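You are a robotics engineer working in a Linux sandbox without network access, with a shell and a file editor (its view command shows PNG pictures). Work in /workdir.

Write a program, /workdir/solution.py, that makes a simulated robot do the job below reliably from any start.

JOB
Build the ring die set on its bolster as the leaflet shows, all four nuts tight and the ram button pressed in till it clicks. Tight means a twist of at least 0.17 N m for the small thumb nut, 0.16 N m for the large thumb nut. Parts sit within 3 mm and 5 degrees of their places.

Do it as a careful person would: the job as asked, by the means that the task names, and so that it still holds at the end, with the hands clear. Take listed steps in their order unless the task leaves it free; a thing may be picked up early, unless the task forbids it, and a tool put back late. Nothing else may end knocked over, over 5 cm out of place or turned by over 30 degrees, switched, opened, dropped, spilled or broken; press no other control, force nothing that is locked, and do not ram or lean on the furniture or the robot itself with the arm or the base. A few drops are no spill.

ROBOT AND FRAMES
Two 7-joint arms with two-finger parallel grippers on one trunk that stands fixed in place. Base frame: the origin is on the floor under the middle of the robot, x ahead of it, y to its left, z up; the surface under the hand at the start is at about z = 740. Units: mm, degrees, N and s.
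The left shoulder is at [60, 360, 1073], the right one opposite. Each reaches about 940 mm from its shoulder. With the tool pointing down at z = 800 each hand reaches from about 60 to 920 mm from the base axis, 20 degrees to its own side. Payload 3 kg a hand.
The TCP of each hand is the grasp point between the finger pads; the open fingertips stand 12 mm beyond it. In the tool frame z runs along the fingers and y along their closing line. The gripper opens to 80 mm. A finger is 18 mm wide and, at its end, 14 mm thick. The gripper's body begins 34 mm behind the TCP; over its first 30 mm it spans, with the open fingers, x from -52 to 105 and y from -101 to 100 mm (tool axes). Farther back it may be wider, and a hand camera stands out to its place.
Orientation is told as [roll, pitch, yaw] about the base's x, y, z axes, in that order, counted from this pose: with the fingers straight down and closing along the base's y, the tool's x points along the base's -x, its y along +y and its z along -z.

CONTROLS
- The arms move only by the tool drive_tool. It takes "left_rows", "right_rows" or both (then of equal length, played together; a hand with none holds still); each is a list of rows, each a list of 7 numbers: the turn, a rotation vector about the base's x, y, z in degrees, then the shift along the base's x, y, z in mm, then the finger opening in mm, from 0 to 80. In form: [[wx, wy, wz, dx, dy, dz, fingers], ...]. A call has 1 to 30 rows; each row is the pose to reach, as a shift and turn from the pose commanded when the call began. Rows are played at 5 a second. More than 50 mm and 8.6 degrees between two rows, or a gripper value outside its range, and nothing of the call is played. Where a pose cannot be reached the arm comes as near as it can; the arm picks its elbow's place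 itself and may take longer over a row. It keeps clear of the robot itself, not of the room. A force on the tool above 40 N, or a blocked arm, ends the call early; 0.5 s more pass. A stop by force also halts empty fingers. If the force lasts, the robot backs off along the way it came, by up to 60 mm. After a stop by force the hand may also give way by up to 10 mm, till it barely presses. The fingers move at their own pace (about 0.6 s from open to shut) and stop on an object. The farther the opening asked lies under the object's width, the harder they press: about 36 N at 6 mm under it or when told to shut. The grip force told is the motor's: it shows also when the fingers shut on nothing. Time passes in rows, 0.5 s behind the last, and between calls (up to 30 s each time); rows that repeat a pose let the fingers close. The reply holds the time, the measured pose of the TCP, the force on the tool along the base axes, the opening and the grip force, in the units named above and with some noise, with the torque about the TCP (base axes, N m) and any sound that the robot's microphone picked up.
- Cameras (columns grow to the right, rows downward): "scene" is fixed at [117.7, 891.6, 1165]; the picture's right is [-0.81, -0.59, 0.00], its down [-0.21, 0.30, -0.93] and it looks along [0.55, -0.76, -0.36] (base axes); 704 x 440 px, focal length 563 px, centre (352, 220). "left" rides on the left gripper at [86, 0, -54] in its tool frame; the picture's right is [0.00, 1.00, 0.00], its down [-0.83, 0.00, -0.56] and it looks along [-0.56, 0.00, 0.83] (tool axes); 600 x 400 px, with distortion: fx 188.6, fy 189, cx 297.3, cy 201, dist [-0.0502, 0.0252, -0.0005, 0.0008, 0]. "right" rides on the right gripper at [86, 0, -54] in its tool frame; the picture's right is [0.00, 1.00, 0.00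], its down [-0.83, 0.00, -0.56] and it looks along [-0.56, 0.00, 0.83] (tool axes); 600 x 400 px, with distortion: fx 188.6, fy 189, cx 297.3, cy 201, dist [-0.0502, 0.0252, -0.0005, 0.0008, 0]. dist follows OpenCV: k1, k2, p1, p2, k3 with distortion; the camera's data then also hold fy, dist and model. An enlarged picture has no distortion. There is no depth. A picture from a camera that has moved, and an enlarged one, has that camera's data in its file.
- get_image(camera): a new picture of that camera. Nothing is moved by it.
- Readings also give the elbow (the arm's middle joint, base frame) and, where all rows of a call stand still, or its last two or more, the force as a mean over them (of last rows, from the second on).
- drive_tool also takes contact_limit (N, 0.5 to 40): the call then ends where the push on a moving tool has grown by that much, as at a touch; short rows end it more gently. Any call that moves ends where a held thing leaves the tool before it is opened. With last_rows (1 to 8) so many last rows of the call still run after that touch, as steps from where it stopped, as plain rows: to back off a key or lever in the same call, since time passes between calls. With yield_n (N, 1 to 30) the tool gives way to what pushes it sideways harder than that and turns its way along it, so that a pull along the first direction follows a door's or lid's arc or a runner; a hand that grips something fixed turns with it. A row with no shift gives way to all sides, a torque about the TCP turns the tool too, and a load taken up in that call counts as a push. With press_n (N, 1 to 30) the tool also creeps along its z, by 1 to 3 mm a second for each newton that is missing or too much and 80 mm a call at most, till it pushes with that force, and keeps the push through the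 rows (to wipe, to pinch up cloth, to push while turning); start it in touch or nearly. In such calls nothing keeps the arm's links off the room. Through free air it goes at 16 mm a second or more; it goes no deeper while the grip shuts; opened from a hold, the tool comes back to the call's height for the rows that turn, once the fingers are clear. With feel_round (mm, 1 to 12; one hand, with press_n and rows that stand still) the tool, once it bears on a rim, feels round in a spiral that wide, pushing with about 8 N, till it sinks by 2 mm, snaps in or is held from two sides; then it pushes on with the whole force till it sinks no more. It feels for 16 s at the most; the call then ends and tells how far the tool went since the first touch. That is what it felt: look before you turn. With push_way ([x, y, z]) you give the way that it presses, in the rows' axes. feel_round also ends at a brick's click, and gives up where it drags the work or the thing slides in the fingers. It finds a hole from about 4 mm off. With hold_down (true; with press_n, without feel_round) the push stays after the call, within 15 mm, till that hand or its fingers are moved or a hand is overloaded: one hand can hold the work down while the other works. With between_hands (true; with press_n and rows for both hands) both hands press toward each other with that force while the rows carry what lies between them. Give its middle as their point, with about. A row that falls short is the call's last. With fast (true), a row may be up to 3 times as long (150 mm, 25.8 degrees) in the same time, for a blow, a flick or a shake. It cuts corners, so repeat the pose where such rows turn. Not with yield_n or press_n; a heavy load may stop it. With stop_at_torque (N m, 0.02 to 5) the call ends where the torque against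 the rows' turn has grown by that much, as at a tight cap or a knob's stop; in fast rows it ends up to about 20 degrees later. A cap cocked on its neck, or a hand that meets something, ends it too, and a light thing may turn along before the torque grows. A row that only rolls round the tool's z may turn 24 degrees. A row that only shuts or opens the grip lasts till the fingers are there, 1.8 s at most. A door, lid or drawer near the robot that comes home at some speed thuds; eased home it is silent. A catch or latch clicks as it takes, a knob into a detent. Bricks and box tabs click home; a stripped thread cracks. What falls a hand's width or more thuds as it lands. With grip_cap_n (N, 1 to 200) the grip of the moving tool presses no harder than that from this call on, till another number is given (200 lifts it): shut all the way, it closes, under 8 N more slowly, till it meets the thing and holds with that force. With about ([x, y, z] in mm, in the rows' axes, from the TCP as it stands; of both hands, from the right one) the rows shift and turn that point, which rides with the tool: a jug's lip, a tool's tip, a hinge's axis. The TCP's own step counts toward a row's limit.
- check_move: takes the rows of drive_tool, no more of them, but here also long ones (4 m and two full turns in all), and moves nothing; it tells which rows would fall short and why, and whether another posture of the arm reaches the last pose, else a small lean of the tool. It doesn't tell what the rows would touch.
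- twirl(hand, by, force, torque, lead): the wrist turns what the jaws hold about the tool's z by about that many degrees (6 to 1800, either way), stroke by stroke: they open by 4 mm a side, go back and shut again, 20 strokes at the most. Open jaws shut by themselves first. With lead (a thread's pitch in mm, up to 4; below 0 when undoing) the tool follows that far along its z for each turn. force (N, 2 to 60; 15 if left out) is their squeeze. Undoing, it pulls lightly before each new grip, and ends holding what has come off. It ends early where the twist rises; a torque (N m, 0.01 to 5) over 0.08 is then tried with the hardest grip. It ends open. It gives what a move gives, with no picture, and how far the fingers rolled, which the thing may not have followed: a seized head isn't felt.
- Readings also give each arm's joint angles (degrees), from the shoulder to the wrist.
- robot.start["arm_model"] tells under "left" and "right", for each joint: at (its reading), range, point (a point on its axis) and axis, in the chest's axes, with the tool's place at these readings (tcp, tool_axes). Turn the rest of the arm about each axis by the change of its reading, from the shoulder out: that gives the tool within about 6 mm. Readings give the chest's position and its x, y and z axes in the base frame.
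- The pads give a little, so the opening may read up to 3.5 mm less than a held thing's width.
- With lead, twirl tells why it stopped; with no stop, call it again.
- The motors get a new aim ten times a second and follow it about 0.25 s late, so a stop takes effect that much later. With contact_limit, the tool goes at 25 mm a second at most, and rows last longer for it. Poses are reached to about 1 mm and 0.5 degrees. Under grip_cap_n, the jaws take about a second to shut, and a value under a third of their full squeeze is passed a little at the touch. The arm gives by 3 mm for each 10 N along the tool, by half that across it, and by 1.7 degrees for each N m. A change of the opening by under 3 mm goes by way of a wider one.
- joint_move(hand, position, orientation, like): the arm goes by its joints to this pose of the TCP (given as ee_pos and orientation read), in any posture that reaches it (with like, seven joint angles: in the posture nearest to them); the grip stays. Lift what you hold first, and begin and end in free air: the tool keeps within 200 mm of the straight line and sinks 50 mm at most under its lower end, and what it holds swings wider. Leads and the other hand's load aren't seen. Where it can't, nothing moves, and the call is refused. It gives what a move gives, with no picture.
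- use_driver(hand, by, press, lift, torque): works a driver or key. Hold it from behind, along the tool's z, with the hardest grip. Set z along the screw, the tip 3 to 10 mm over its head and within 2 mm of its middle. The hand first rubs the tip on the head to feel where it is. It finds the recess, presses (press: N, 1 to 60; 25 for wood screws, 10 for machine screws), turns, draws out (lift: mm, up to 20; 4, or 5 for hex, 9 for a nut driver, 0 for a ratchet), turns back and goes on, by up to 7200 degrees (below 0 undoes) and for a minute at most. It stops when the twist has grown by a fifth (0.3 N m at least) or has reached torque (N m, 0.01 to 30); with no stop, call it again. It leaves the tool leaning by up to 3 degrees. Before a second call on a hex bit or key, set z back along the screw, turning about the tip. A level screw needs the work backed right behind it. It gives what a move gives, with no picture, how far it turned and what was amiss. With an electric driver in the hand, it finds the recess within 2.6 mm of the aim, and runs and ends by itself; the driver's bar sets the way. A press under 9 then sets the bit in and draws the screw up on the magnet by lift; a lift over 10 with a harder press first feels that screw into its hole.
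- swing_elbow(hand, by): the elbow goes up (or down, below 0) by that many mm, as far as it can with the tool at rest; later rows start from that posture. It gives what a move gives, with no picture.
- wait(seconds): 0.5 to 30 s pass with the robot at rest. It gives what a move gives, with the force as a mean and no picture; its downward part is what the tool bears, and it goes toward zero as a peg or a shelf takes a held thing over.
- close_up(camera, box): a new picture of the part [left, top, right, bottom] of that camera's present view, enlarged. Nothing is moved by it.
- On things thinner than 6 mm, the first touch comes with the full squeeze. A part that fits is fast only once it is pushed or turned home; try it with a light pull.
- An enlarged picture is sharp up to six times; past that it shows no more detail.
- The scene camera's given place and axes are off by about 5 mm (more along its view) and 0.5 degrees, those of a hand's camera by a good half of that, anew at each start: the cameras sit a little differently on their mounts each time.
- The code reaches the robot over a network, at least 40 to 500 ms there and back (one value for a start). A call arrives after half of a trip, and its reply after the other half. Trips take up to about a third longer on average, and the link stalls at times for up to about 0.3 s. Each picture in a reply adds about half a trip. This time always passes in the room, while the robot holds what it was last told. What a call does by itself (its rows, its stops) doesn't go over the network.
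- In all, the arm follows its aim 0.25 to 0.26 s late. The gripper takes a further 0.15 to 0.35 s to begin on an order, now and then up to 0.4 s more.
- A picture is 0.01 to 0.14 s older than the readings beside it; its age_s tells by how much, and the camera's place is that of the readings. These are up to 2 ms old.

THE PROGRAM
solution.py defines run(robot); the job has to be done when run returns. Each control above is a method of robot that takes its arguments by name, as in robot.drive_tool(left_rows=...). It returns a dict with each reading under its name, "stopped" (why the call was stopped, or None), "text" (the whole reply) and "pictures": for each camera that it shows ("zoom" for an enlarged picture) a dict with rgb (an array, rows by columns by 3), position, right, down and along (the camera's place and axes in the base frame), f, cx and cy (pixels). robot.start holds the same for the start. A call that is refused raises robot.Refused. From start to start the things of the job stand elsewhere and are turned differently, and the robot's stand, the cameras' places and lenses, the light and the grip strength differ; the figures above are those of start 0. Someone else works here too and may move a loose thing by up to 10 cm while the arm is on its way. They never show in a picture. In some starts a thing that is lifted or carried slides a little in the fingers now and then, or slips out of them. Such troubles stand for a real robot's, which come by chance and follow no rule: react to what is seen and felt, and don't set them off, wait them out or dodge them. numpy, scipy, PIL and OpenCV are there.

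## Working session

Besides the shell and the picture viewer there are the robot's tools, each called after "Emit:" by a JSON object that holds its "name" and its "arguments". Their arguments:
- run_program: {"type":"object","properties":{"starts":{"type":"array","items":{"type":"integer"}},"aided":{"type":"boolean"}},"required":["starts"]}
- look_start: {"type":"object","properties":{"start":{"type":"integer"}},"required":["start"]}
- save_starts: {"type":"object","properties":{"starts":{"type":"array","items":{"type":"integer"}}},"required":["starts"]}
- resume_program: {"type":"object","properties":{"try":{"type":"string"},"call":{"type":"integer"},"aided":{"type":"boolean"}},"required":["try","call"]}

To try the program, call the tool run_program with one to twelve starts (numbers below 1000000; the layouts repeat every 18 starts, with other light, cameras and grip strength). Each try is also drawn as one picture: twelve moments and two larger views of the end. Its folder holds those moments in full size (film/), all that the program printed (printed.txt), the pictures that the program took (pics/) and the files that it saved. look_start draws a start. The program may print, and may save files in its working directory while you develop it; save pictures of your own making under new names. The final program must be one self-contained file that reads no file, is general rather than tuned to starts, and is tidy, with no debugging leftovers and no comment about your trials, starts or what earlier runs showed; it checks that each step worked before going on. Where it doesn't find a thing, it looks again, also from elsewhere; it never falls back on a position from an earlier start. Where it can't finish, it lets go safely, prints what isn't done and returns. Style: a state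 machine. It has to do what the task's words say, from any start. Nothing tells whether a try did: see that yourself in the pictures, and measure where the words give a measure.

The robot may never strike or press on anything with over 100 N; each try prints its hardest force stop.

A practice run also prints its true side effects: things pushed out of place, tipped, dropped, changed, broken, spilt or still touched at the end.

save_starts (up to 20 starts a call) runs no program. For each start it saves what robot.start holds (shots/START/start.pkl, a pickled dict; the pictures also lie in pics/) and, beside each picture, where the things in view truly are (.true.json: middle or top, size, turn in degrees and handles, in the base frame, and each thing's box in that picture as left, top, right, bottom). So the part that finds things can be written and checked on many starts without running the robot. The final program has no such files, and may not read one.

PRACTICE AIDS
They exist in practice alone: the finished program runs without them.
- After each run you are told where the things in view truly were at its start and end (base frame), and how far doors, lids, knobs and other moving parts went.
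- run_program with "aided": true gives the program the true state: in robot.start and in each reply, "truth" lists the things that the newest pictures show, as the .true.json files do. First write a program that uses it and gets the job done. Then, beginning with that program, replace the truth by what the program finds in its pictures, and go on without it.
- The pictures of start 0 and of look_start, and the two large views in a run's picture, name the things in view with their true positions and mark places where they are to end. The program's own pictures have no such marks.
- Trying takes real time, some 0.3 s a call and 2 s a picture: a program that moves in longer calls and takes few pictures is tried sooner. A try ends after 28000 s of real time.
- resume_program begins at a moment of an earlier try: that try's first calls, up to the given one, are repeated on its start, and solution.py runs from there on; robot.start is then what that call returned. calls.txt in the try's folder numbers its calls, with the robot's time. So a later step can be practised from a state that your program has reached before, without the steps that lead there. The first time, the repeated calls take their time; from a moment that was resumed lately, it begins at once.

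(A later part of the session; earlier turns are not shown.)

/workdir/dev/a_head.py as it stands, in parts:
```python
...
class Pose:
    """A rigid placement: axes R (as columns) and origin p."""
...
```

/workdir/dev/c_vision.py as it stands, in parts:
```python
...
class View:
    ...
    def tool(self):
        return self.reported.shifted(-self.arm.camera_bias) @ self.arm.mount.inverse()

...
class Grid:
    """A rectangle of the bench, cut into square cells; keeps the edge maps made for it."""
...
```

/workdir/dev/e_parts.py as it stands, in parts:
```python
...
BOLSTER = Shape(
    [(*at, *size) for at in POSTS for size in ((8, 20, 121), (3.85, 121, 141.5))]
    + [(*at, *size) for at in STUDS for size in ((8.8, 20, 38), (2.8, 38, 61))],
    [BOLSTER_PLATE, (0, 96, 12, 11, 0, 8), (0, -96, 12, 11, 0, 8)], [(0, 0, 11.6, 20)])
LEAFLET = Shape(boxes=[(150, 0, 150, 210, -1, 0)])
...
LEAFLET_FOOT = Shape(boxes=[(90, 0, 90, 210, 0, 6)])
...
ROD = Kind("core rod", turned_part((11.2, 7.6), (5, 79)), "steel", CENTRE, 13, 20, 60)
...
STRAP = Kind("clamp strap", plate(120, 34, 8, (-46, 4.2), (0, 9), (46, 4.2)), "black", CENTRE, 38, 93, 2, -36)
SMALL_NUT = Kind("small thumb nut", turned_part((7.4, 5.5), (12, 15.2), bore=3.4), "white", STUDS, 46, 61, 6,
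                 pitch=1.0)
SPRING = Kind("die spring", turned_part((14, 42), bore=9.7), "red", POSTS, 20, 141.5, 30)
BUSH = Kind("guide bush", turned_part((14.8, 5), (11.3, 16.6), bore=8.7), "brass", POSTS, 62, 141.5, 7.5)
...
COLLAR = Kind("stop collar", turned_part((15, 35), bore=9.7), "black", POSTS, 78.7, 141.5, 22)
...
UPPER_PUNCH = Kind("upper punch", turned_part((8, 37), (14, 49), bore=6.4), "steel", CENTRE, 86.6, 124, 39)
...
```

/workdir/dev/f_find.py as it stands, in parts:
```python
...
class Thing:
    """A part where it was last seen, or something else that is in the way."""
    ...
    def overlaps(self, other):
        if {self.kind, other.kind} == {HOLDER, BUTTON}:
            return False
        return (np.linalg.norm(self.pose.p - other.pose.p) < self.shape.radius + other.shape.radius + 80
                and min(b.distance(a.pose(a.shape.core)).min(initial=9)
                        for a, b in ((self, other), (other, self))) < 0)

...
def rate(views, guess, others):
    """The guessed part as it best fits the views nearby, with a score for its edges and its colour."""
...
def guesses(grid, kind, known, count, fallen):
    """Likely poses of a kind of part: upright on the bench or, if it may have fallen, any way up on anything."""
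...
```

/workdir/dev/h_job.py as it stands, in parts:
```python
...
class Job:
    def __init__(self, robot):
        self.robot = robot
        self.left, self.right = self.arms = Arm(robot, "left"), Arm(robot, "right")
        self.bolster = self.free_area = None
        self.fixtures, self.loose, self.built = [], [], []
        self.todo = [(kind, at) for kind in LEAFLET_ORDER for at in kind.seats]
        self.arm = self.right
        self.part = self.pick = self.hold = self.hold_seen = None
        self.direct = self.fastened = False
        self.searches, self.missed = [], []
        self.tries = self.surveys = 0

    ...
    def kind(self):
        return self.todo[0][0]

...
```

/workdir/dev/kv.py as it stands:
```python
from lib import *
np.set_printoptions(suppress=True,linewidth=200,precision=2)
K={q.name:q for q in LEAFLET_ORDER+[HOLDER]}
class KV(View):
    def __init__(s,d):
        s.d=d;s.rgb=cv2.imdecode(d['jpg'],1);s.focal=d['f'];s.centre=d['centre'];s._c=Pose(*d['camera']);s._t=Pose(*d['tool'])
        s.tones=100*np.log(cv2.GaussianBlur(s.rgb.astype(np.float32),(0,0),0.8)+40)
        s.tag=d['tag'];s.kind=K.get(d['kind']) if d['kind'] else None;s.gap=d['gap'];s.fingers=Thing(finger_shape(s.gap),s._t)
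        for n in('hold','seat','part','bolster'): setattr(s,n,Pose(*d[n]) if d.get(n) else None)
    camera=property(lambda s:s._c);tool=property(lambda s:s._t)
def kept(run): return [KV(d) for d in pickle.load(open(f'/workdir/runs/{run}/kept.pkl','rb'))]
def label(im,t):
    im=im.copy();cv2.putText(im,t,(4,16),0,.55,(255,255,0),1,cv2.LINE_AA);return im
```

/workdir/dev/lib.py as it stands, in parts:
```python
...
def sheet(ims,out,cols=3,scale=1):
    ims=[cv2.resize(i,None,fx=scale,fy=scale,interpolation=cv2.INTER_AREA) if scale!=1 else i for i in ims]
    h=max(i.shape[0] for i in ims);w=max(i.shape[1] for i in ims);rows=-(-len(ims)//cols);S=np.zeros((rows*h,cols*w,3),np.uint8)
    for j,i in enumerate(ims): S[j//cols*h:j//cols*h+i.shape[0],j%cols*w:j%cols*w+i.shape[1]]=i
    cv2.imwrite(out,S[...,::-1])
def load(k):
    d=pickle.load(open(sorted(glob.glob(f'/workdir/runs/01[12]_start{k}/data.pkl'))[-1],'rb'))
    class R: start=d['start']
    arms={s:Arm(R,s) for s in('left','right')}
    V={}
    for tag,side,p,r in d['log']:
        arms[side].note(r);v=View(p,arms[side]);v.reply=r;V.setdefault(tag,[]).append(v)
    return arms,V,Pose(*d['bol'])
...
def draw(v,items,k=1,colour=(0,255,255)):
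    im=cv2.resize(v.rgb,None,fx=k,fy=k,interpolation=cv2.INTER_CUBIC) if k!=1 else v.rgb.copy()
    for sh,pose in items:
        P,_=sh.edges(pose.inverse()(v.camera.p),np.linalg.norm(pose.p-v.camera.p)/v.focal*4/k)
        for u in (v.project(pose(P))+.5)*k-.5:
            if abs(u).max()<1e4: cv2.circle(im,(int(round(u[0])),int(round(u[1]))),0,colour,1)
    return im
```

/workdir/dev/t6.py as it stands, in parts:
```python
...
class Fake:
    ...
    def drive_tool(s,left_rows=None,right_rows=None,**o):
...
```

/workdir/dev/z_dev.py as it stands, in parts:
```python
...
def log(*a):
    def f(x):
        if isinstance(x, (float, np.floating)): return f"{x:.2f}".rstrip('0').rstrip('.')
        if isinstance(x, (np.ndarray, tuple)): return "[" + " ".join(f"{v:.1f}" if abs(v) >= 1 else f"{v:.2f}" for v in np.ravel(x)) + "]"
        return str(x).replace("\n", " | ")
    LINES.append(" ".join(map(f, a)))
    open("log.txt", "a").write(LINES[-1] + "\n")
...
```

```bash
cd /workdir/runs; grep -h "SHORT\|TRAVEL\|STOP" 019_start*/log.txt | cut -c1-250 | head; ls 019_start197/pics | head -4; cat 019_start197/pics/$(ls 019_start197/pics | grep json | tail -1); grep -l "joint angles" */printed.txt | head -30; cat > /tmp/a.py <<'E'
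from kv import *
V=kept('019_start185')
ims=[]
for v in V[:8]:
    items=[]
    if v.tag=='in hand': items=[(v.kind.shape,v.tool@v.hold)]
    ims.append(label(draw(v,items),v.tag+' %.1f'%v.gap))
ims+= [label(v.rgb,v.tag) for v in V if v.tag=='search'][:4]
sheet(ims,'/workdir/pics/m.png',4,.7)
E
cd ../dev; ./r /tmp/a.py; grep -v "^KEYS" ../runs/019_start185/log.txt | cut -c1-200 | tail -18
```

```text
SHORT [4.0 0.10 0.00] time: 1417.0 | left_ee_pos: [420.7, 480.8, 1066.2] | left_orientation: [0.1, 0.0, -0.2] | left_ft_force: [-0.1, 0.4, 0.4] | left_mean force: [-0.35, -0.13, 0.18] | left_moment: [0.01, 0.02, 0.01] | left_finger_gap: 52.8 | left_f
000_left.json
000_left.png
000_right.json
000_right.png
{"position": [609.0, -31.2, 907.5], "right": [-0.7666, 0.6421, 0.0016], "down": [0.5306, 0.6321, 0.5648], "along": [0.3617, 0.4337, -0.8253], "f": 551.2, "cx": 301.4, "cy": 115.3, "age_s": 0.033}003_start0/printed.txt
005_start0/printed.txt
008_start0/printed.txt
008_start18/printed.txt
014_start1/printed.txt
felt None off [4.6 5.1 6.5] F [0.24 1.7 7.2]
lowered stopped in row 4 (ri off [6.1 6.7 5.8] level 18.78 F [-0.30 -0.20 0.20]
felt None off [6.6 8.5 3.7] F [1.1 1.6 7.1]
STUCK
carried 9.4 yaw 50.13 room [25.0 13.9]
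in hand 0.33 [0.03 0.01 -0.36]
lowered stopped in row 6 (ri off [0.24 0.47 5.2] level 18.18 F [0.00 0.50 -0.50]
felt None off [-0.97 0.21 -8.2] F [0.69 0.79 6.8]
lowered None off [-2.3 2.3 -6.8] level 6.18 F [0.00 -0.60 -1.0]
CHECK AGAIN 0.26 [-0.12 0.06 0.62]
CHECK AGAIN 0.19 [-0.11 0.07 0.61]
placed 0.16 [-0.11 0.07 0.69] set()
SEARCH [615.2 -14.8] 200 3 ['core rod']
SEARCH [615.2 -14.8] inf 18 ['core rod'] core rod [604.6 -26.2 769.3] 95 0.33
SEARCH [604.6 -26.2] 65 2 ['core rod'] core rod [604.2 -25.9 769.3] 95 0.45
== core rod [585.4 -48.5] tilt 95 t 1033.4
TROUBLE State.SLIDE the core rod cannot be gripped where it is
END core rod, pressure pad, lower punch, clamp strap, small thumb nut, small thumb nut, die spring, die spring, guide bush, guide bush, die plate, ring die, stop collar, stop collar, top plate, large 
```

View /workdir/pics/m.png

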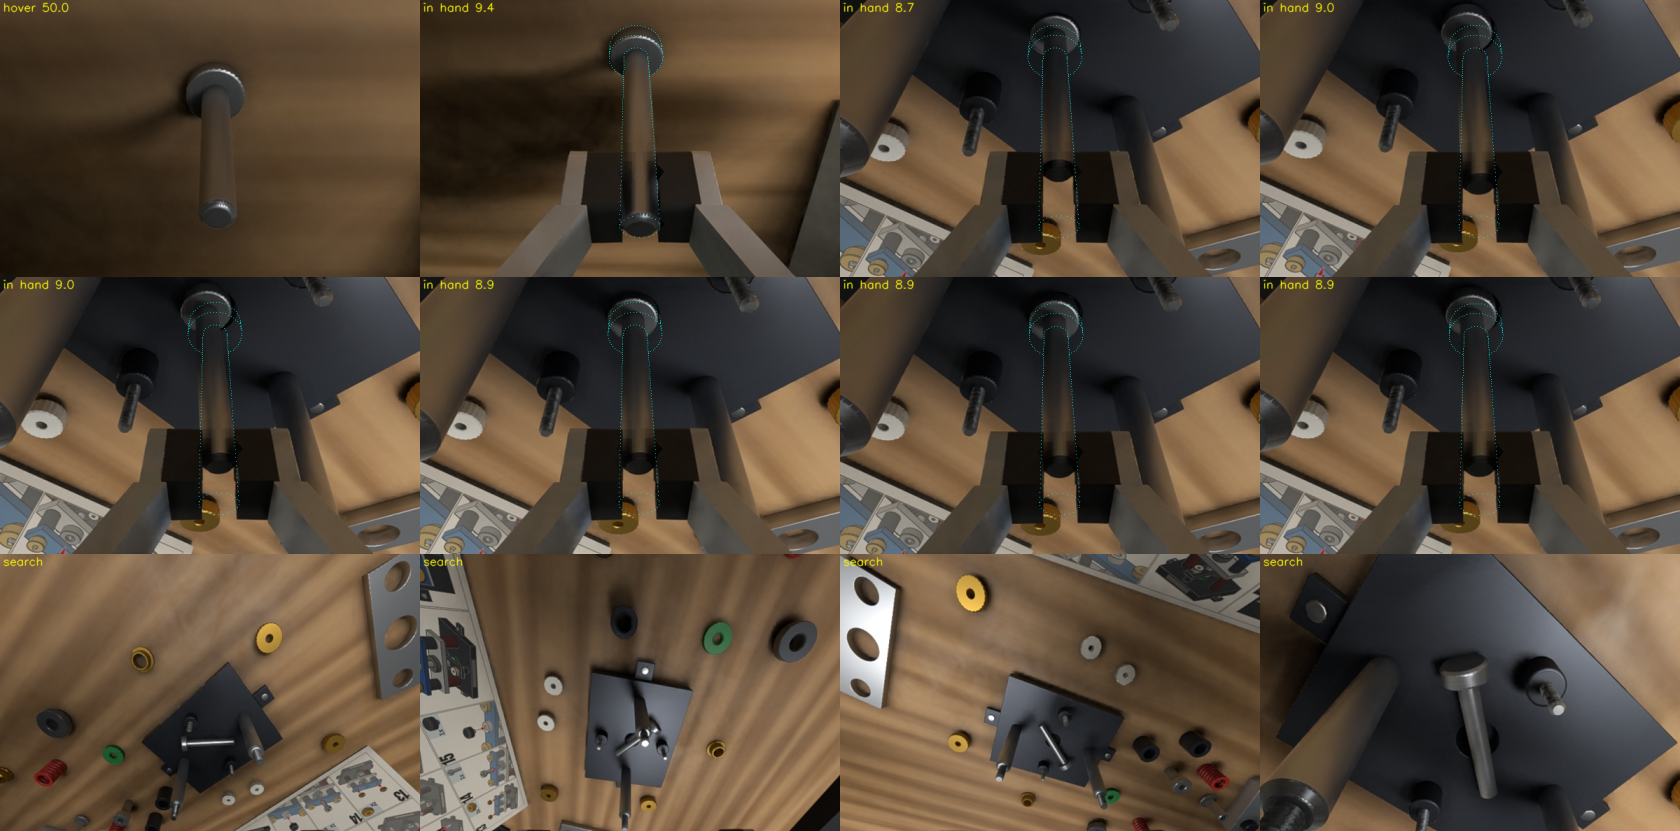

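```bash
cd /workdir/runs; for k in 180 181 183 186 191 193 197; do echo "--- $k"; grep -v "^KEYS\|^unconf\|^strokes\|^not tight" 019_start$k/log.txt | cut -c1-170 | awk '/== ram/{exit} {print}' | grep -B2 -A4 "^SLIP\|^SLID\|^GONE\|CHECK AGAIN\|^slid \|REVERSED\|STUCK" | grep -v "^slide \[" | head -70; done; cat 019_start*/log.txt | grep "^in hand" | awk '{print int($3*10)/10}' | sort | uniq -c
```

```text
--- 180
--- 181
--- 183
in hand 0.69 [-0.03 -0.00 2.7]
SLID [-0.13 -0.04 2.7] 0.62
carried 23.3 yaw -0.01 room [9.0 13.6]
in hand 0.62 [-0.02 0.01 0.14]
lowered stopped in row 5 (ri off [0.49 -0.10 14.0] level 60.04 F [-0.30 -0.60 -0.20]
--
gripped 22 22.5 F [0.12 0.10 0.06] miss [0.00 -0.45 0.00]
in hand 0.69 [-0.05 0.02 0.03]
SLIP guide bush [397.0 75.5 891.9] 151.9
SEARCH [397.0 75.5] 65 2 ['guide bush'] guide bush [399.5 109.1 746.3] 0 0.73
== guide bush [399.5 109.1] tilt 0 t 1245.2
hover right direct True cost 0.03 yaw 37.5 lean 0 score 0.69 [-0.16 -0.27 -0.00] room [25.0 25.0]
gripped 21.5 22.5 F [-0.02 0.09 0.08] miss [-0.40 0.19 -1.5]
--
in hand 0.8 [0.04 0.07 0.48]
spot [616.0 -351.4 790.0] yaw 0 lean 0 tilt 0.1 cost 0
SLIP upper punch [757.4 -222.1 852.0] 112
SEARCH [757.4 -222.1] 65 2 ['upper punch'] upper punch [797.4 -153.7 753.6] 81 0.72
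== upper punch [793.2 -188.3] tilt 81 t 1791.5
hover right direct False cost 41.89 yaw 173.03 lean 10 score 0.81 [-0.19 -0.31 -0.00] room [11.3 17.7]
gripped 50.2 52.58 F [0.00 -0.03 0.03] miss [-0.82 -0.39 0.52]
--- 186
== pressure pad [897.2 -174.2] tilt 0 t 150.9
slide path right 35 21.11 5 [-60.0 -30.0 0.00]
slid [-59.4 -28.2 -3.6] [2.3 2.8 8.2] None
SEARCH [837.2 -204.2] 65 2 ['pressure pad'] pressure pad [836.7 -203.8 745.0] 0 0.84
== pressure pad [836.7 -203.8] tilt 0 t 184.9
hover right direct True cost 6.57 yaw 82.5 lean 0 score 0.85 [0.07 0.59 -0.00] room [25.0 25.0]
gripped 33.3 33.55 F [-0.02 0.07 0.22] miss [-0.31 0.82 0.00]
--- 191
== clamp strap [752.1 67.0] tilt 0 t 219
slide path left 0 0.37 10 [-45.0 -135.0 0.00]
slid [-42.9 -135.5 0.20] [1.5 0.50 9.6] None
SEARCH [707.1 -68.0] 65 2 ['clamp strap'] clamp strap [709.1 -68.2 744.0] 0 0.79
== clamp strap [709.1 -68.2] tilt 0 t 255.4
hover right direct True cost 7.13 yaw 101.56 lean 0 score 0.8 [-0.17 -0.62 -0.00] room [25.0 11.1]
gripped 33.8 34 F [-0.08 -0.21 0.06] miss [0.38 1.5 -0.70]
--- 193
in hand 0.73 [-0.17 0.02 2.2]
SLID [0.03 0.02 2.2] -3.05
carried 33.5 yaw -0.11 room [11.3 7.8]
in hand 0.75 [-0.13 -0.02 0.11]
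lowered None off [0.38 -0.01 -0.00] level 38 F [0.00 0.20 2.4]
--
in hand 0.73 [-0.23 -0.04 -0.45]
spot [520.9 -58.8 783.6] yaw 0 lean 15 tilt 0.1 cost 0
SLIP die spring [521.2 -58.9 808.8] 68.8
SEARCH [521.2 -58.9] 65 2 ['die spring'] die spring [485.1 -61.0 754.0] 90 0.5
== die spring [464.1 -62.1] tilt 90 t 1223.9
hover right direct False cost 8.43 yaw 183.07 lean 20 score 0.76 [-1.1 -0.36 -0.00] room [25.0 22.4]
gripped 26.7 27.92 F [-0.18 0.35 0.13] miss [-0.25 0.30 0.55]
--
in hand 0.84 [0.29 0.05 3.0]
SLID [0.21 0.06 3.0] 0.9
carried 54 yaw -90.11 room [11.7 6.6]
in hand 0.84 [0.08 0.01 0.05]
lowered None off [0.24 -0.14 -0.34] level 66.66 F [-1.2 0.40 1.4]
--- 197
in hand 0.75 [-0.00 -0.02 1.1]
SLID [-0.22 -0.12 1.1] 0.43
carried 9.2 yaw 129.92 room [25.0 14.4]
in hand 0.77 [-0.06 -0.04 0.03]
lowered None off [0.37 0.70 -0.84] level 12.16 F [-1.2 -0.40 4.1]
--
spot [575.4 479.9 755.8] yaw -30 lean 5 tilt 0.2 cost 0.07
SOUND heard: thud
SLIP pressure pad [575.1 480.7 785.4] 45.4
SEARCH [575.1 480.7] 65 2 ['pressure pad'] pressure pad [568.7 476.9 745.0] 0 0.89
== pressure pad [568.7 476.9] tilt 0 t 292.5
hover left direct True cost 0.02 yaw 82.5 lean 0 score 0.88 [0.17 -0.03 -0.00] room [25.0 25.0]
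gripped 33.1 33.55 F [0.08 0.08 0.05] miss [-0.14 -0.22 -0.20]
      1 0
      3 0.1
      3 0.2
      7 0.3
      2 0.4
      7 0.5
     55 0.6
    107 0.7
     79 0.8
     13 0.9
```

```bash
cd /workdir/runs; grep -n "^strokes" 019_start181/log.txt | sed -n 13,19p; awk '$2>490 && $2<600' 019_start181/calls.txt | head -20; python3 -c "
import json;d=json.load(open('/workdir/shots/0/pics/000_left.true.json'));print(d['things'][0], d.keys())"; grep -h "twirl" */calls.txt | wc -l; grep -l twirl */calls.txt
```

```text
72:strokes 47.2 twist -0.02 F [-1.0 -1.2 1.1] 24.5 None t 529.6
73:strokes 46.84 twist 0.02 F [0.80 -1.5 2.0] 24.3 None t 542.9
74:strokes 46.48 twist -0.01 F [0.40 0.40 -0.20] 24.2 None t 556.9
75:strokes 46.11 twist -0.03 F [-0.70 -3.6 1.3] 24 None t 571.7
76:strokes 45.75 twist -0.03 F [0.40 -0.40 -0.80] 24 None t 585.4
77:strokes 45.39 twist 0.06 F [0.10 0.00 0.10] 24.7 None t 600.8
79:strokes 45.03 twist 0.02 F [3.8 -1.5 0.80] 24.5 None t 634.6
169 500.6 s drive_tool
170 501.9 s drive_tool
171 514.1 s drive_tool
172 515.4 s drive_tool
173 528.3 s drive_tool
174 529.6 s drive_tool
175 541.6 s drive_tool
176 542.9 s drive_tool
177 555.6 s drive_tool
178 556.9 s drive_tool
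179 570.4 s drive_tool
180 571.7 s drive_tool
181 584.1 s drive_tool
182 585.4 s drive_tool
183 598.7 s drive_tool
{'name': 'core rod', 'centre': [774.0, 157.0, 779.0], 'size': [22.0, 21.0, 79.0], 'yaw': 131.0, 'tilt': 0, 'foot_top_z': [740.0, 819.0], 'box': [269, 215, 278, 240]} dict_keys(['time_s', 'things'])
1
014_start1/calls.txt
```

```bash
cd /workdir; cat > solution.py <<'E'
import numpy as np
def run(robot):
    S=robot.start;print([k for k in S]);side='right'
    yaw=[0.0]   # relative to the start, which is the low end of the arc
    def drive(seq,**o):
        y0=yaw[0];r=robot.drive_tool(**{side+'_rows':[[0,0,y-y0,0,0,0,g] for y,g in seq]},**o)
        yaw[0]=seq[-1][0] if not r['stopped'] else r[side+'_orientation'][2]-Y0
        return r
    Y0=S[side+'_orientation'][2];P=np.array(S[side+'_ee_pos']);print(P,Y0,S[side+'_joint angles'])
    def nut():
        r=robot.close_up(camera=side,box=[200,150,400,300])
        t=[t for t in r['truth'] if 'small' in t['name']] if isinstance(r['truth'],list) else [t for t in r['truth']['things'] if 'small' in t['name']]
        t=min(t,key=lambda t:np.hypot(t['centre'][0]-P[0],t['centre'][1]-P[1]));return t['yaw'],t['centre'][2]
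    L,LOOSE=21.1,29.1
    def back(g,y=26): return drive([(yaw[0],LOOSE),((yaw[0]+y)/2,LOOSE),(y,LOOSE),(y,LOOSE),(y,g)])
    print('nut',nut())
    for i in range(14):
        back(L);r=drive([(13,L),(0,L)],stop_at_torque=0.12);print('light',bool(r['stopped']),round(yaw[0],1),r[side+'_moment'][2],r[side+'_finger_force'],nut())
        if r['stopped'] and i>0 and yaw[0]>15: pass
    for tq in (0.08,0.12,0.16,0.2,0.2,0.24,0.24,0.28,0.28,0.32,0.36,0.4,0.5):
        r0=back(0);r=drive([(26-k,0) for k in np.arange(1,26.1,1)],stop_at_torque=tq)
        print('firm',tq,bool(r['stopped']),'turned',round(26-yaw[0],1),'tw',r0[side+'_moment'][2],r[side+'_moment'][2],'grip',r[side+'_finger_force'],nut())
    print(r['stopped'])
    for tq in (0.3,0.4,0.5):
        r0=back(0);r=drive([(26-k,0) for k in np.arange(6.5,26.1,6.5)],stop_at_torque=tq)
        print('fast',tq,bool(r['stopped']),'turned',round(26-yaw[0],1),'tw',r0[side+'_moment'][2],r[side+'_moment'][2],nut())
    for tq in (0.08,0.12,0.16,0.2,0.24,0.28,0.32,0.4):
        r0=back(0,0);r=drive([(k,0) for k in np.arange(1,12.1,1)],stop_at_torque=tq)
        print('undo',tq,bool(r['stopped']),'turned',round(yaw[0],1),'tw',r0[side+'_moment'][2],r[side+'_moment'][2],nut())
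    for i in range(3):
        back(LOOSE,24)
        r=robot.twirl(hand=side,by=20,force=15,torque=0.3);yaw[0]=r[side+'_orientation'][2]-Y0
        print('twirl',yaw[0],[l for l in r['text'].split('\n') if not l.startswith(('left','right_','chest'))],nut())
E
```

```text
(no output)
```

Emit:
{"name": "resume_program", "arguments": {"try": "019_start181", "call": 180, "aided": true}}

```text
start 181: the program ran to its end; ended at 849 s after 124 calls; force stops 0; side effects: none; picture: runs/020_start181/film.png
truly, at the start (base frame, mm): core rod middle [465.0, -46.0, 779.0], turned 11.0 degrees; pressure pad middle [487.0, 7.0, 745.0], turned -92.0 degrees; lower punch middle [486.0, 94.0, 765.0], turned 149.0 degrees; clamp strap middle [676.0, 238.0, 744.0], turned -125.0 degrees; die spring middle [555.0, -170.0, 761.0], turned -16.0 degrees; guide bush middle [788.0, -167.0, 748.0], turned 67.0 degrees; stop collar middle [732.0, 37.0, 757.0], turned 44.0 degrees; die spring middle [678.0, -53.0, 761.0], turned 95.0 degrees; guide bush middle [405.0, -155.0, 748.0], turned 66.0 degrees; stop collar middle [425.0, 89.0, 757.0], turned -8.0 degrees; die plate middle [506.0, 235.0, 746.0], turned -16.0 degrees; ring die middle [685.0, -167.0, 752.0], turned 50.0 degrees; top plate middle [463.0, 492.0, 745.0], turned -73.0 degrees; upper punch middle [667.0, -103.0, 764.0], turned -2.0 degrees; ram button middle [622.0, -275.0, 771.0], turned -166.0 degrees; small thumb nut middle [779.0, -274.0, 748.0], turned -147.0 degrees
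truly, at the end (base frame, mm): core rod middle [615.0, 85.0, 791.0], turned -29.0 degrees; pressure pad middle [615.0, 85.0, 765.0], turned -109.0 degrees; lower punch middle [615.0, 85.0, 795.0], turned 146.0 degrees; clamp strap middle [615.0, 85.0, 782.0], turned -90.0 degrees; die spring middle [555.0, -170.0, 761.0], turned -16.0 degrees; guide bush middle [788.0, -167.0, 748.0], turned 67.0 degrees; stop collar middle [732.0, 37.0, 757.0], turned 44.0 degrees; die spring middle [678.0, -53.0, 761.0], turned 95.0 degrees; guide bush middle [405.0, -155.0, 748.0], turned 66.0 degrees; stop collar middle [425.0, 89.0, 757.0], turned -8.0 degrees; die plate middle [506.0, 235.0, 746.0], turned -16.0 degrees; ring die middle [685.0, -167.0, 752.0], turned 50.0 degrees; top plate middle [463.0, 492.0, 745.0], turned -73.0 degrees; upper punch middle [667.0, -103.0, 764.0], turned -2.0 degrees; ram button middle [622.0, -275.0, 771.0], turned -166.0 degrees; small thumb nut middle [661.0, 85.0, 793.0], turned -171.0 degrees
bout the tool's z of", 'chest position', 'chest axes', 'truth', 'pictures', 'arm_model']
[660.9  85.1 804.7] -13.3 [37.1, 55.3, -0.9, 73.0, 1.2, 51.4, 49.2]
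nut (-38.0, 794.0)
light False 0 0.03 8.0 (-59.0, 794.0)
light False 0 -0.01 9.3 (-85.0, 794.0)
light False 0 -0.02 9.4 (-112.0, 794.0)
light False 0 -0.03 9.5 (-138.0, 793.0)
light False 0 0.01 8.0 (-148.0, 793.0)
light False 0 0.03 9.7 (-156.0, 793.0)
light True 15.1 0.08 9.4 (-155.0, 793.0)
light True 16.1 0.08 10.1 (-155.0, 793.0)
light True 17.6 0.08 9.2 (-157.0, 793.0)
light True 14.7 0.04 9.4 (-160.0, 793.0)
light True 9.2 0.05 8.9 (-163.0, 793.0)
light True 8.0 0.08 8.2 (-164.0, 793.0)
light True 9.7 0.09 8.7 (-165.0, 793.0)
light True 8.3 0.05 8.9 (-165.0, 793.0)
firm 0.08 True turned 0.2 tw 0.0 -0.12 grip 22.8 (-164.0, 793.0)
firm 0.12 True turned 0.5 tw -0.01 0.03 grip 23.7 (-163.0, 793.0)
firm 0.16 True turned 10.8 tw 0.06 -0.1 grip 23.1 (-164.0, 793.0)
firm 0.2 True turned 18.6 tw 0.0 -0.04 grip 23.0 (-169.0, 793.0)
firm 0.2 True turned 16.8 tw 0.02 -0.03 grip 23.2 (-169.0, 793.0)
firm 0.24 True turned 18.9 tw 0.02 -0.02 grip 22.8 (-170.0, 793.0)
firm 0.24 True turned 21.3 tw 0.0 -0.02 grip 23.3 (-172.0, 793.0)
firm 0.28 True turned 22.7 tw -0.02 0.04 grip 23.0 (-173.0, 793.0)
firm 0.28 True turned 24.1 tw 0.03 0.02 grip 23.4 (-174.0, 793.0)
firm 0.32 False turned 26.0 tw 0.04 0.2 grip 22.9 (-175.0, 793.0)
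firm 0.36 False turned 26.0 tw 0.03 0.17 grip 23.3 (-176.0, 793.0)
firm 0.4 False turned 26.0 tw -0.02 0.09 grip 22.5 (-178.0, 793.0)
firm 0.5 False turned 26.0 tw 0.04 0.21 grip 23.3 (-178.0, 793.0)
None
fast 0.3 False turned 26.0 tw 0.05 0.13 (-179.0, 793.0)
fast 0.4 False turned 26.0 tw -0.01 0.11 (-179.0, 793.0)
fast 0.5 False turned 26.0 tw 0.09 0.13 (-179.0, 793.0)
undo 0.08 True turned 0.4 tw 0.03 0.05 (-179.0, 793.0)
undo 0.12 True turned 0.0 tw -0.03 0.14 (-179.0, 793.0)
undo 0.16 True turned 0.1 tw 0.0 -0.01 (-179.0, 793.0)
undo 0.2 True turned 0.7 tw -0.05 0.08 (-179.0, 793.0)
undo 0.24 True turned 0.8 tw 0.04 0.03 (-179.0, 793.0)
undo 0.28 True turned 3.0 tw -0.09 0.04 (-178.0, 793.0)
undo 0.32 True turned 4.3 tw -0.01 0.05 (-177.0, 793.0)
undo 0.4 False turned 12.0 tw -0.06 -0.22 (-171.0, 793.0)
twirl 3.8000000000000007 ['time: 831.5', 'fingers rolled: 20.0', 'strokes: 1'] (-171.0, 793.0)
twirl 3.9000000000000004 ['time: 839.8', 'fingers rolled: 20.0', 'strokes: 1'] (-171.0, 793.0)
twirl 4.300000000000001 ['time: 848.0', 'fingers rolled: 20.0', 'strokes: 1'] (-171.0, 793.0)
```

```bash
cd /workdir/dev; cat > /tmp/a.py <<'E'
from kv import *
run=sys.argv[1:]
for r in run:
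    V=[v for v in kept(r) if v.tag=='search'];groups={}
    for v in V: groups.setdefault(v.d['line'],[]).append(v)
    L=open(f'/workdir/runs/{r}/log.txt').read().split('\n')
    for line,vs in list(groups.items())[:4]:
        l=next(x for x in L[line:] if x.startswith('SEARCH'));w=l.replace('[',' ').replace(']',' ').split()
        if w[3]!='65': continue
        place=np.array([float(w[1]),float(w[2])]);d=vs[0].d
        fx=[Thing(s,Pose(*p)) for s,p in zip((BOLSTER,LEAFLET,LEAFLET_FOOT),d['fixtures'])]
        known=fx+[Thing(K[n].shape,Pose(*p),K[n]) for n,p in d['built']+d['loose']]
        grid=Grid(vs,place-95,place+95,.8);t=time.time()
        kind=vs[0].kind
        S=sorted([rate(vs,g,known) for g in guesses(grid,kind,known,6,True)],key=lambda s:-s.score)
        top=S[0];same=[s for s in S[1:] if s.overlaps(top) and abs(s.pose.tilt-top.pose.tilt)>5];ph=[s for s in S[1:] if not s.overlaps(top)]
        print(r[-3:],kind.name,'best %.2f tilt %.0f'%(top.score,top.pose.tilt),'other way',[('%.2f'%s.score,round(s.pose.tilt)) for s in same[:2]],'phantom',['%.2f'%s.score for s in ph[:1]],end=' | ')
        for other in (ROD,SPRING,BUSH,COLLAR,SMALL_NUT,UPPER_PUNCH):
            S=[rate(vs,g,known+[top]) for g in guesses(grid,other,known+[top],3,True)]
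            print(other.name[:6],'%.2f'%max([s.score for s in S]+[0]),end=' ')
        print('%.0fs'%(time.time()-t),flush=True)
E
(./r /tmp/a.py 019_start183 019_start185 019_start186 019_start180 > /tmp/o1 2>&1 & ./r /tmp/a.py 019_start193 019_start197 019_start191 019_start181 > /tmp/o2 2>&1; wait); cat /tmp/o1 /tmp/o2
```

```text
183 clamp strap best 0.83 tilt 0 other way [] phantom ['0.15'] | core r 0.20 die sp 0.00 guide  0.13 stop c 0.65 small  0.49 upper  0.20 20s
183 guide bush best 0.73 tilt 0 other way [('0.33', 180), ('0.32', 107)] phantom ['-0.01'] | core r 0.06 die sp 0.00 guide  0.00 stop c 0.00 small  0.00 upper  0.05 8s
183 upper punch best 0.72 tilt 81 other way [('0.18', 180), ('0.11', 180)] phantom ['0.14'] | core r 0.01 die sp 0.00 guide  0.00 stop c 0.00 small  0.00 upper  0.13 9s
183 upper punch best 0.68 tilt 81 other way [('0.13', 180), ('0.11', 180)] phantom ['0.13'] | core r 0.08 die sp 0.00 guide  0.00 stop c 0.00 small  0.00 upper  0.12 15s
185 core rod best 0.46 tilt 95 other way [] phantom ['0.23'] | core r 0.23 die sp 0.09 guide  0.12 stop c 0.00 small  0.02 upper  0.04 14s
186 pressure pad best 0.84 tilt 0 other way [('0.25', 90), ('-0.37', 90)] phantom ['-0.50'] | core r 0.10 die sp 0.00 guide  0.12 stop c 0.26 small  0.00 upper  0.06 13s
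186 large thumb nut best 0.67 tilt 0 other way [('0.22', 180), ('0.15', 90)] phantom ['-0.04'] | core r 0.03 die sp 0.00 guide  0.00 stop c 0.00 small  0.02 upper  0.07 10s
180 upper punch best 0.70 tilt 0 other way [('0.10', 81), ('0.05', 180)] phantom ['0.13'] | core r 0.18 die sp 0.00 guide  0.00 stop c 0.00 small  0.00 upper  0.04 8s
193 core rod best 0.57 tilt 0 other way [('0.14', 95), ('0.10', 95)] phantom ['0.15'] | core r 0.09 die sp 0.00 guide  0.06 stop c 0.00 small  0.12 upper  0.13 6s
193 die spring best 0.50 tilt 90 other way [('0.19', 0), ('-0.03', 0)] phantom ['-0.45'] | core r 0.05 die sp 0.00 guide  0.00 stop c 0.00 small  0.00 upper  0.01 6s
193 die spring best 0.58 tilt 0 other way [('0.22', 90), ('0.18', 90)] phantom ['-0.26'] | core r 0.04 die sp 0.00 guide  0.07 stop c 0.00 small  0.00 upper  0.00 7s
193 stop collar best 0.59 tilt 0 other way [('0.08', 90), ('0.04', 90)] phantom ['-0.03'] | core r 0.05 die sp 0.00 guide  0.00 stop c 0.00 small  0.00 upper  0.03 6s
197 core rod best 0.59 tilt 0 other way [('0.20', 95), ('0.18', 95)] phantom ['0.04'] | core r 0.04 die sp 0.00 guide  0.00 stop c 0.00 small  0.00 upper  0.00 7s
197 pressure pad best 0.89 tilt 0 other way [('0.16', 90), ('0.12', 90)] phantom ['-0.75'] | core r 0.07 die sp 0.00 guide  0.00 stop c 0.00 small  0.00 upper  0.03 8s
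191 clamp strap best 0.79 tilt 0 other way [] phantom ['0.01'] | core r 0.27 die sp 0.00 guide  0.00 stop c 0.31 small  0.30 upper  0.19 26s
191 guide bush best 0.69 tilt 0 other way [('0.32', 180), ('0.25', 107)] phantom ['-0.06'] | core r 0.04 die sp 0.00 guide  0.00 stop c 0.02 small  0.00 upper  0.00 7s
191 large thumb nut best 0.64 tilt 0 other way [('0.24', 180), ('0.15', 90)] phantom ['-0.05'] | core r 0.04 die sp 0.00 guide  0.00 stop c 0.00 small  0.00 upper  0.01 8s
181 clamp strap best 0.92 tilt 0 other way [] phantom ['0.06'] | core r 0.22 die sp 0.00 guide  0.08 stop c 0.34 small  0.01 upper  0.22 15s
```

```bash
cd /workdir/runs; for k in 183 181; do grep -v "^KEYS\|^unconf" 019_start$k/log.txt | awk '/== clamp/{f=1} /== small/{exit} f' | cut -c1-200; done; grep -v "^KEYS\|^unconf" 019_start183/log.txt | awk '/== upper/{f=1} /== ram/{exit} f' | cut -c1-200; cat > /tmp/a.py <<'E'
from kv import *
ims=[]
for r,kind in(('019_start183',STRAP),('019_start193',UPPER_PUNCH),('019_start183',UPPER_PUNCH)):
    V=[v for v in kept(r) if v.kind is kind and v.tag in('search','hover')][:4]
    for v in V:
        ims.append(label(draw(v,[(K[n].shape,Pose(*p)) for n,p in v.d['loose']]),r[-3:]+v.tag))
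sheet(ims,'/workdir/pics/m.png',4,.7)
E
cd ../dev; ./r /tmp/a.py
```

```text
== clamp strap [535.6 235.1] tilt 0 t 249.6
hover right direct True cost 1.32 yaw 182.07 lean 0 score 0.03 [-0.42 -0.18 0.00] room [25.0 25.0]
SEARCH [535.6 235.1] 65 2 ['clamp strap'] clamp strap [596.0 216.6 744.0] 0 0.83
== clamp strap [596.0 216.6] tilt 0 t 265.5
hover right direct True cost 16.19 yaw 182.24 lean 0 score 0.83 [-0.07 0.03 -0.00] room [2.5 10.3]
gripped 33.6 34 F [-0.37 -0.26 0.12] miss [-0.15 0.64 0.30]
in hand 0.77 [-0.33 0.13 -0.03]
carried 33.3 yaw 179.99 room [11.4 5.2]
in hand 0.92 [-0.05 0.06 0.25]
slide [-0.04 0.07 0.26] [0.11 -0.23 0.15]
lowered stopped in row 18 (r off [-0.11 0.11 -0.04] level 37.96 F [-0.30 0.00 -0.50]
placed 0.74 [-0.08 0.16 0.42] set()
== clamp strap [675.8 238.1] tilt 0 t 237.3
hover left direct False cost 6.05 yaw -34.82 lean 10 score 0.88 [-0.08 -0.08 -0.00] room [25.0 18.9]
gripped 33.8 34 F [-0.08 0.22 0.15] miss [0.85 -0.40 0.52]
in hand 0.91 [-0.13 0.09 -0.23]
spot [594.3 383.4 756.1] yaw -30 lean 10 tilt 0.1 cost 0.05
put down stopped in row 9 (left hand): the force  [0.09 -0.17 -0.07] [0.30 -1.3 -2.3]
SEARCH [624.7 365.6] 65 2 ['clamp strap'] clamp strap [625.0 365.7 744.0] 0 0.92
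== clamp strap [625.0 365.7] tilt 0 t 277
hover left direct True cost 1.3 yaw -30.47 lean 0 score 0.91 [-0.09 0.13 -0.00] room [25.0 25.0]
gripped 33.6 34 F [-0.25 0.14 0.19] miss [-0.26 -0.68 0.10]
in hand 0.88 [-0.14 0.34 0.09]
carried 33.6 yaw 0.04 room [11.4 5.1]
in hand 0.8 [0.19 0.02 -0.14]
slide [0.20 0.04 -0.14] [0.19 -0.07 0.04]
lowered None off [0.33 0.09 -0.03] level 37.97 F [1.1 -1.5 3.1]
placed 0.72 [0.07 0.32 -0.55] set()
== upper punch [790.8 -192.5] tilt 0 t 1758.2
hover right direct True cost 1.98 yaw 0 lean 0 score 0.73 [0.17 0.00 -0.00] room [25.0 25.0]
gripped 27.1 27.92 F [-0.25 -0.01 0.16] miss [-1.2 -0.90 -1.0]
in hand 0.8 [0.04 0.07 0.48]
spot [616.0 -351.4 790.0] yaw 0 lean 0 tilt 0.1 cost 0
SLIP upper punch [757.4 -222.1 852.0] 112
SEARCH [757.4 -222.1] 65 2 ['upper punch'] upper punch [797.4 -153.7 753.6] 81 0.72
== upper punch [793.2 -188.3] tilt 81 t 1791.5
hover right direct False cost 41.89 yaw 173.03 lean 10 score 0.81 [-0.19 -0.31 -0.00] room [11.3 17.7]
gripped 50.2 52.58 F [0.00 -0.03 0.03] miss [-0.82 -0.39 0.52]
in hand 0.85 [-0.06 0.33 -0.44]
spot [614.0 -361.6 755.4] yaw 165 lean 0 tilt 81.14 cost 0.1
put down stopped in row 8 (right hand): the force [-0.32 -0.50 2.6] [-1.2 -0.70 1.2]
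SEARCH [616.8 -351.9] 65 2 ['upper punch'] upper punch [603.3 -349.5 753.6] 81 0.68
== upper punch [598.9 -384.1] tilt 81 t 1832.6
hover right direct False cost 7.94 yaw 82.75 lean 30 score 0.75 [-0.06 0.56 -0.00] room [25.0 15.2]
gripped 27.1 27.92 F [0.10 -0.28 0.12] miss [0.88 0.83 0.38]
in hand 0.86 [-0.15 0.31 0.62]
spot [577.2 -370.4 794.9] yaw 90 lean 47 tilt 3.7 cost 13.18
put down stopped in row 9 (right hand): the force [-0.39 -0.00 0.75] [0.10 0.30 -0.40]
SEARCH [576.8 -371.5] 65 2 ['upper punch'] upper punch [576.6 -373.8 775.3] 0 0.67
== upper punch [576.6 -373.8] tilt 0 t 1878.8
hover right direct True cost 0.03 yaw -37.5 lean 0 score 0.71 [-0.06 -0.36 -0.00] room [25.0 25.0]
gripped 26.8 27.92 F [0.11 -0.14 0.20] miss [-0.22 0.26 0.20]
in hand 0.77 [0.02 -0.06 0.39]
carried 26.8 yaw -35.01 room [2.2 25.0]
in hand 0.83 [-0.01 -0.04 0.09]
slide [-0.12 -0.02 0.09] [0.04 0.17 0.00]
lowered None off [0.54 -0.31 -0.30] level 86.3 F [-0.70 -2.1 4.3]
placed 0.76 [0.20 0.27 0.06] set()
```

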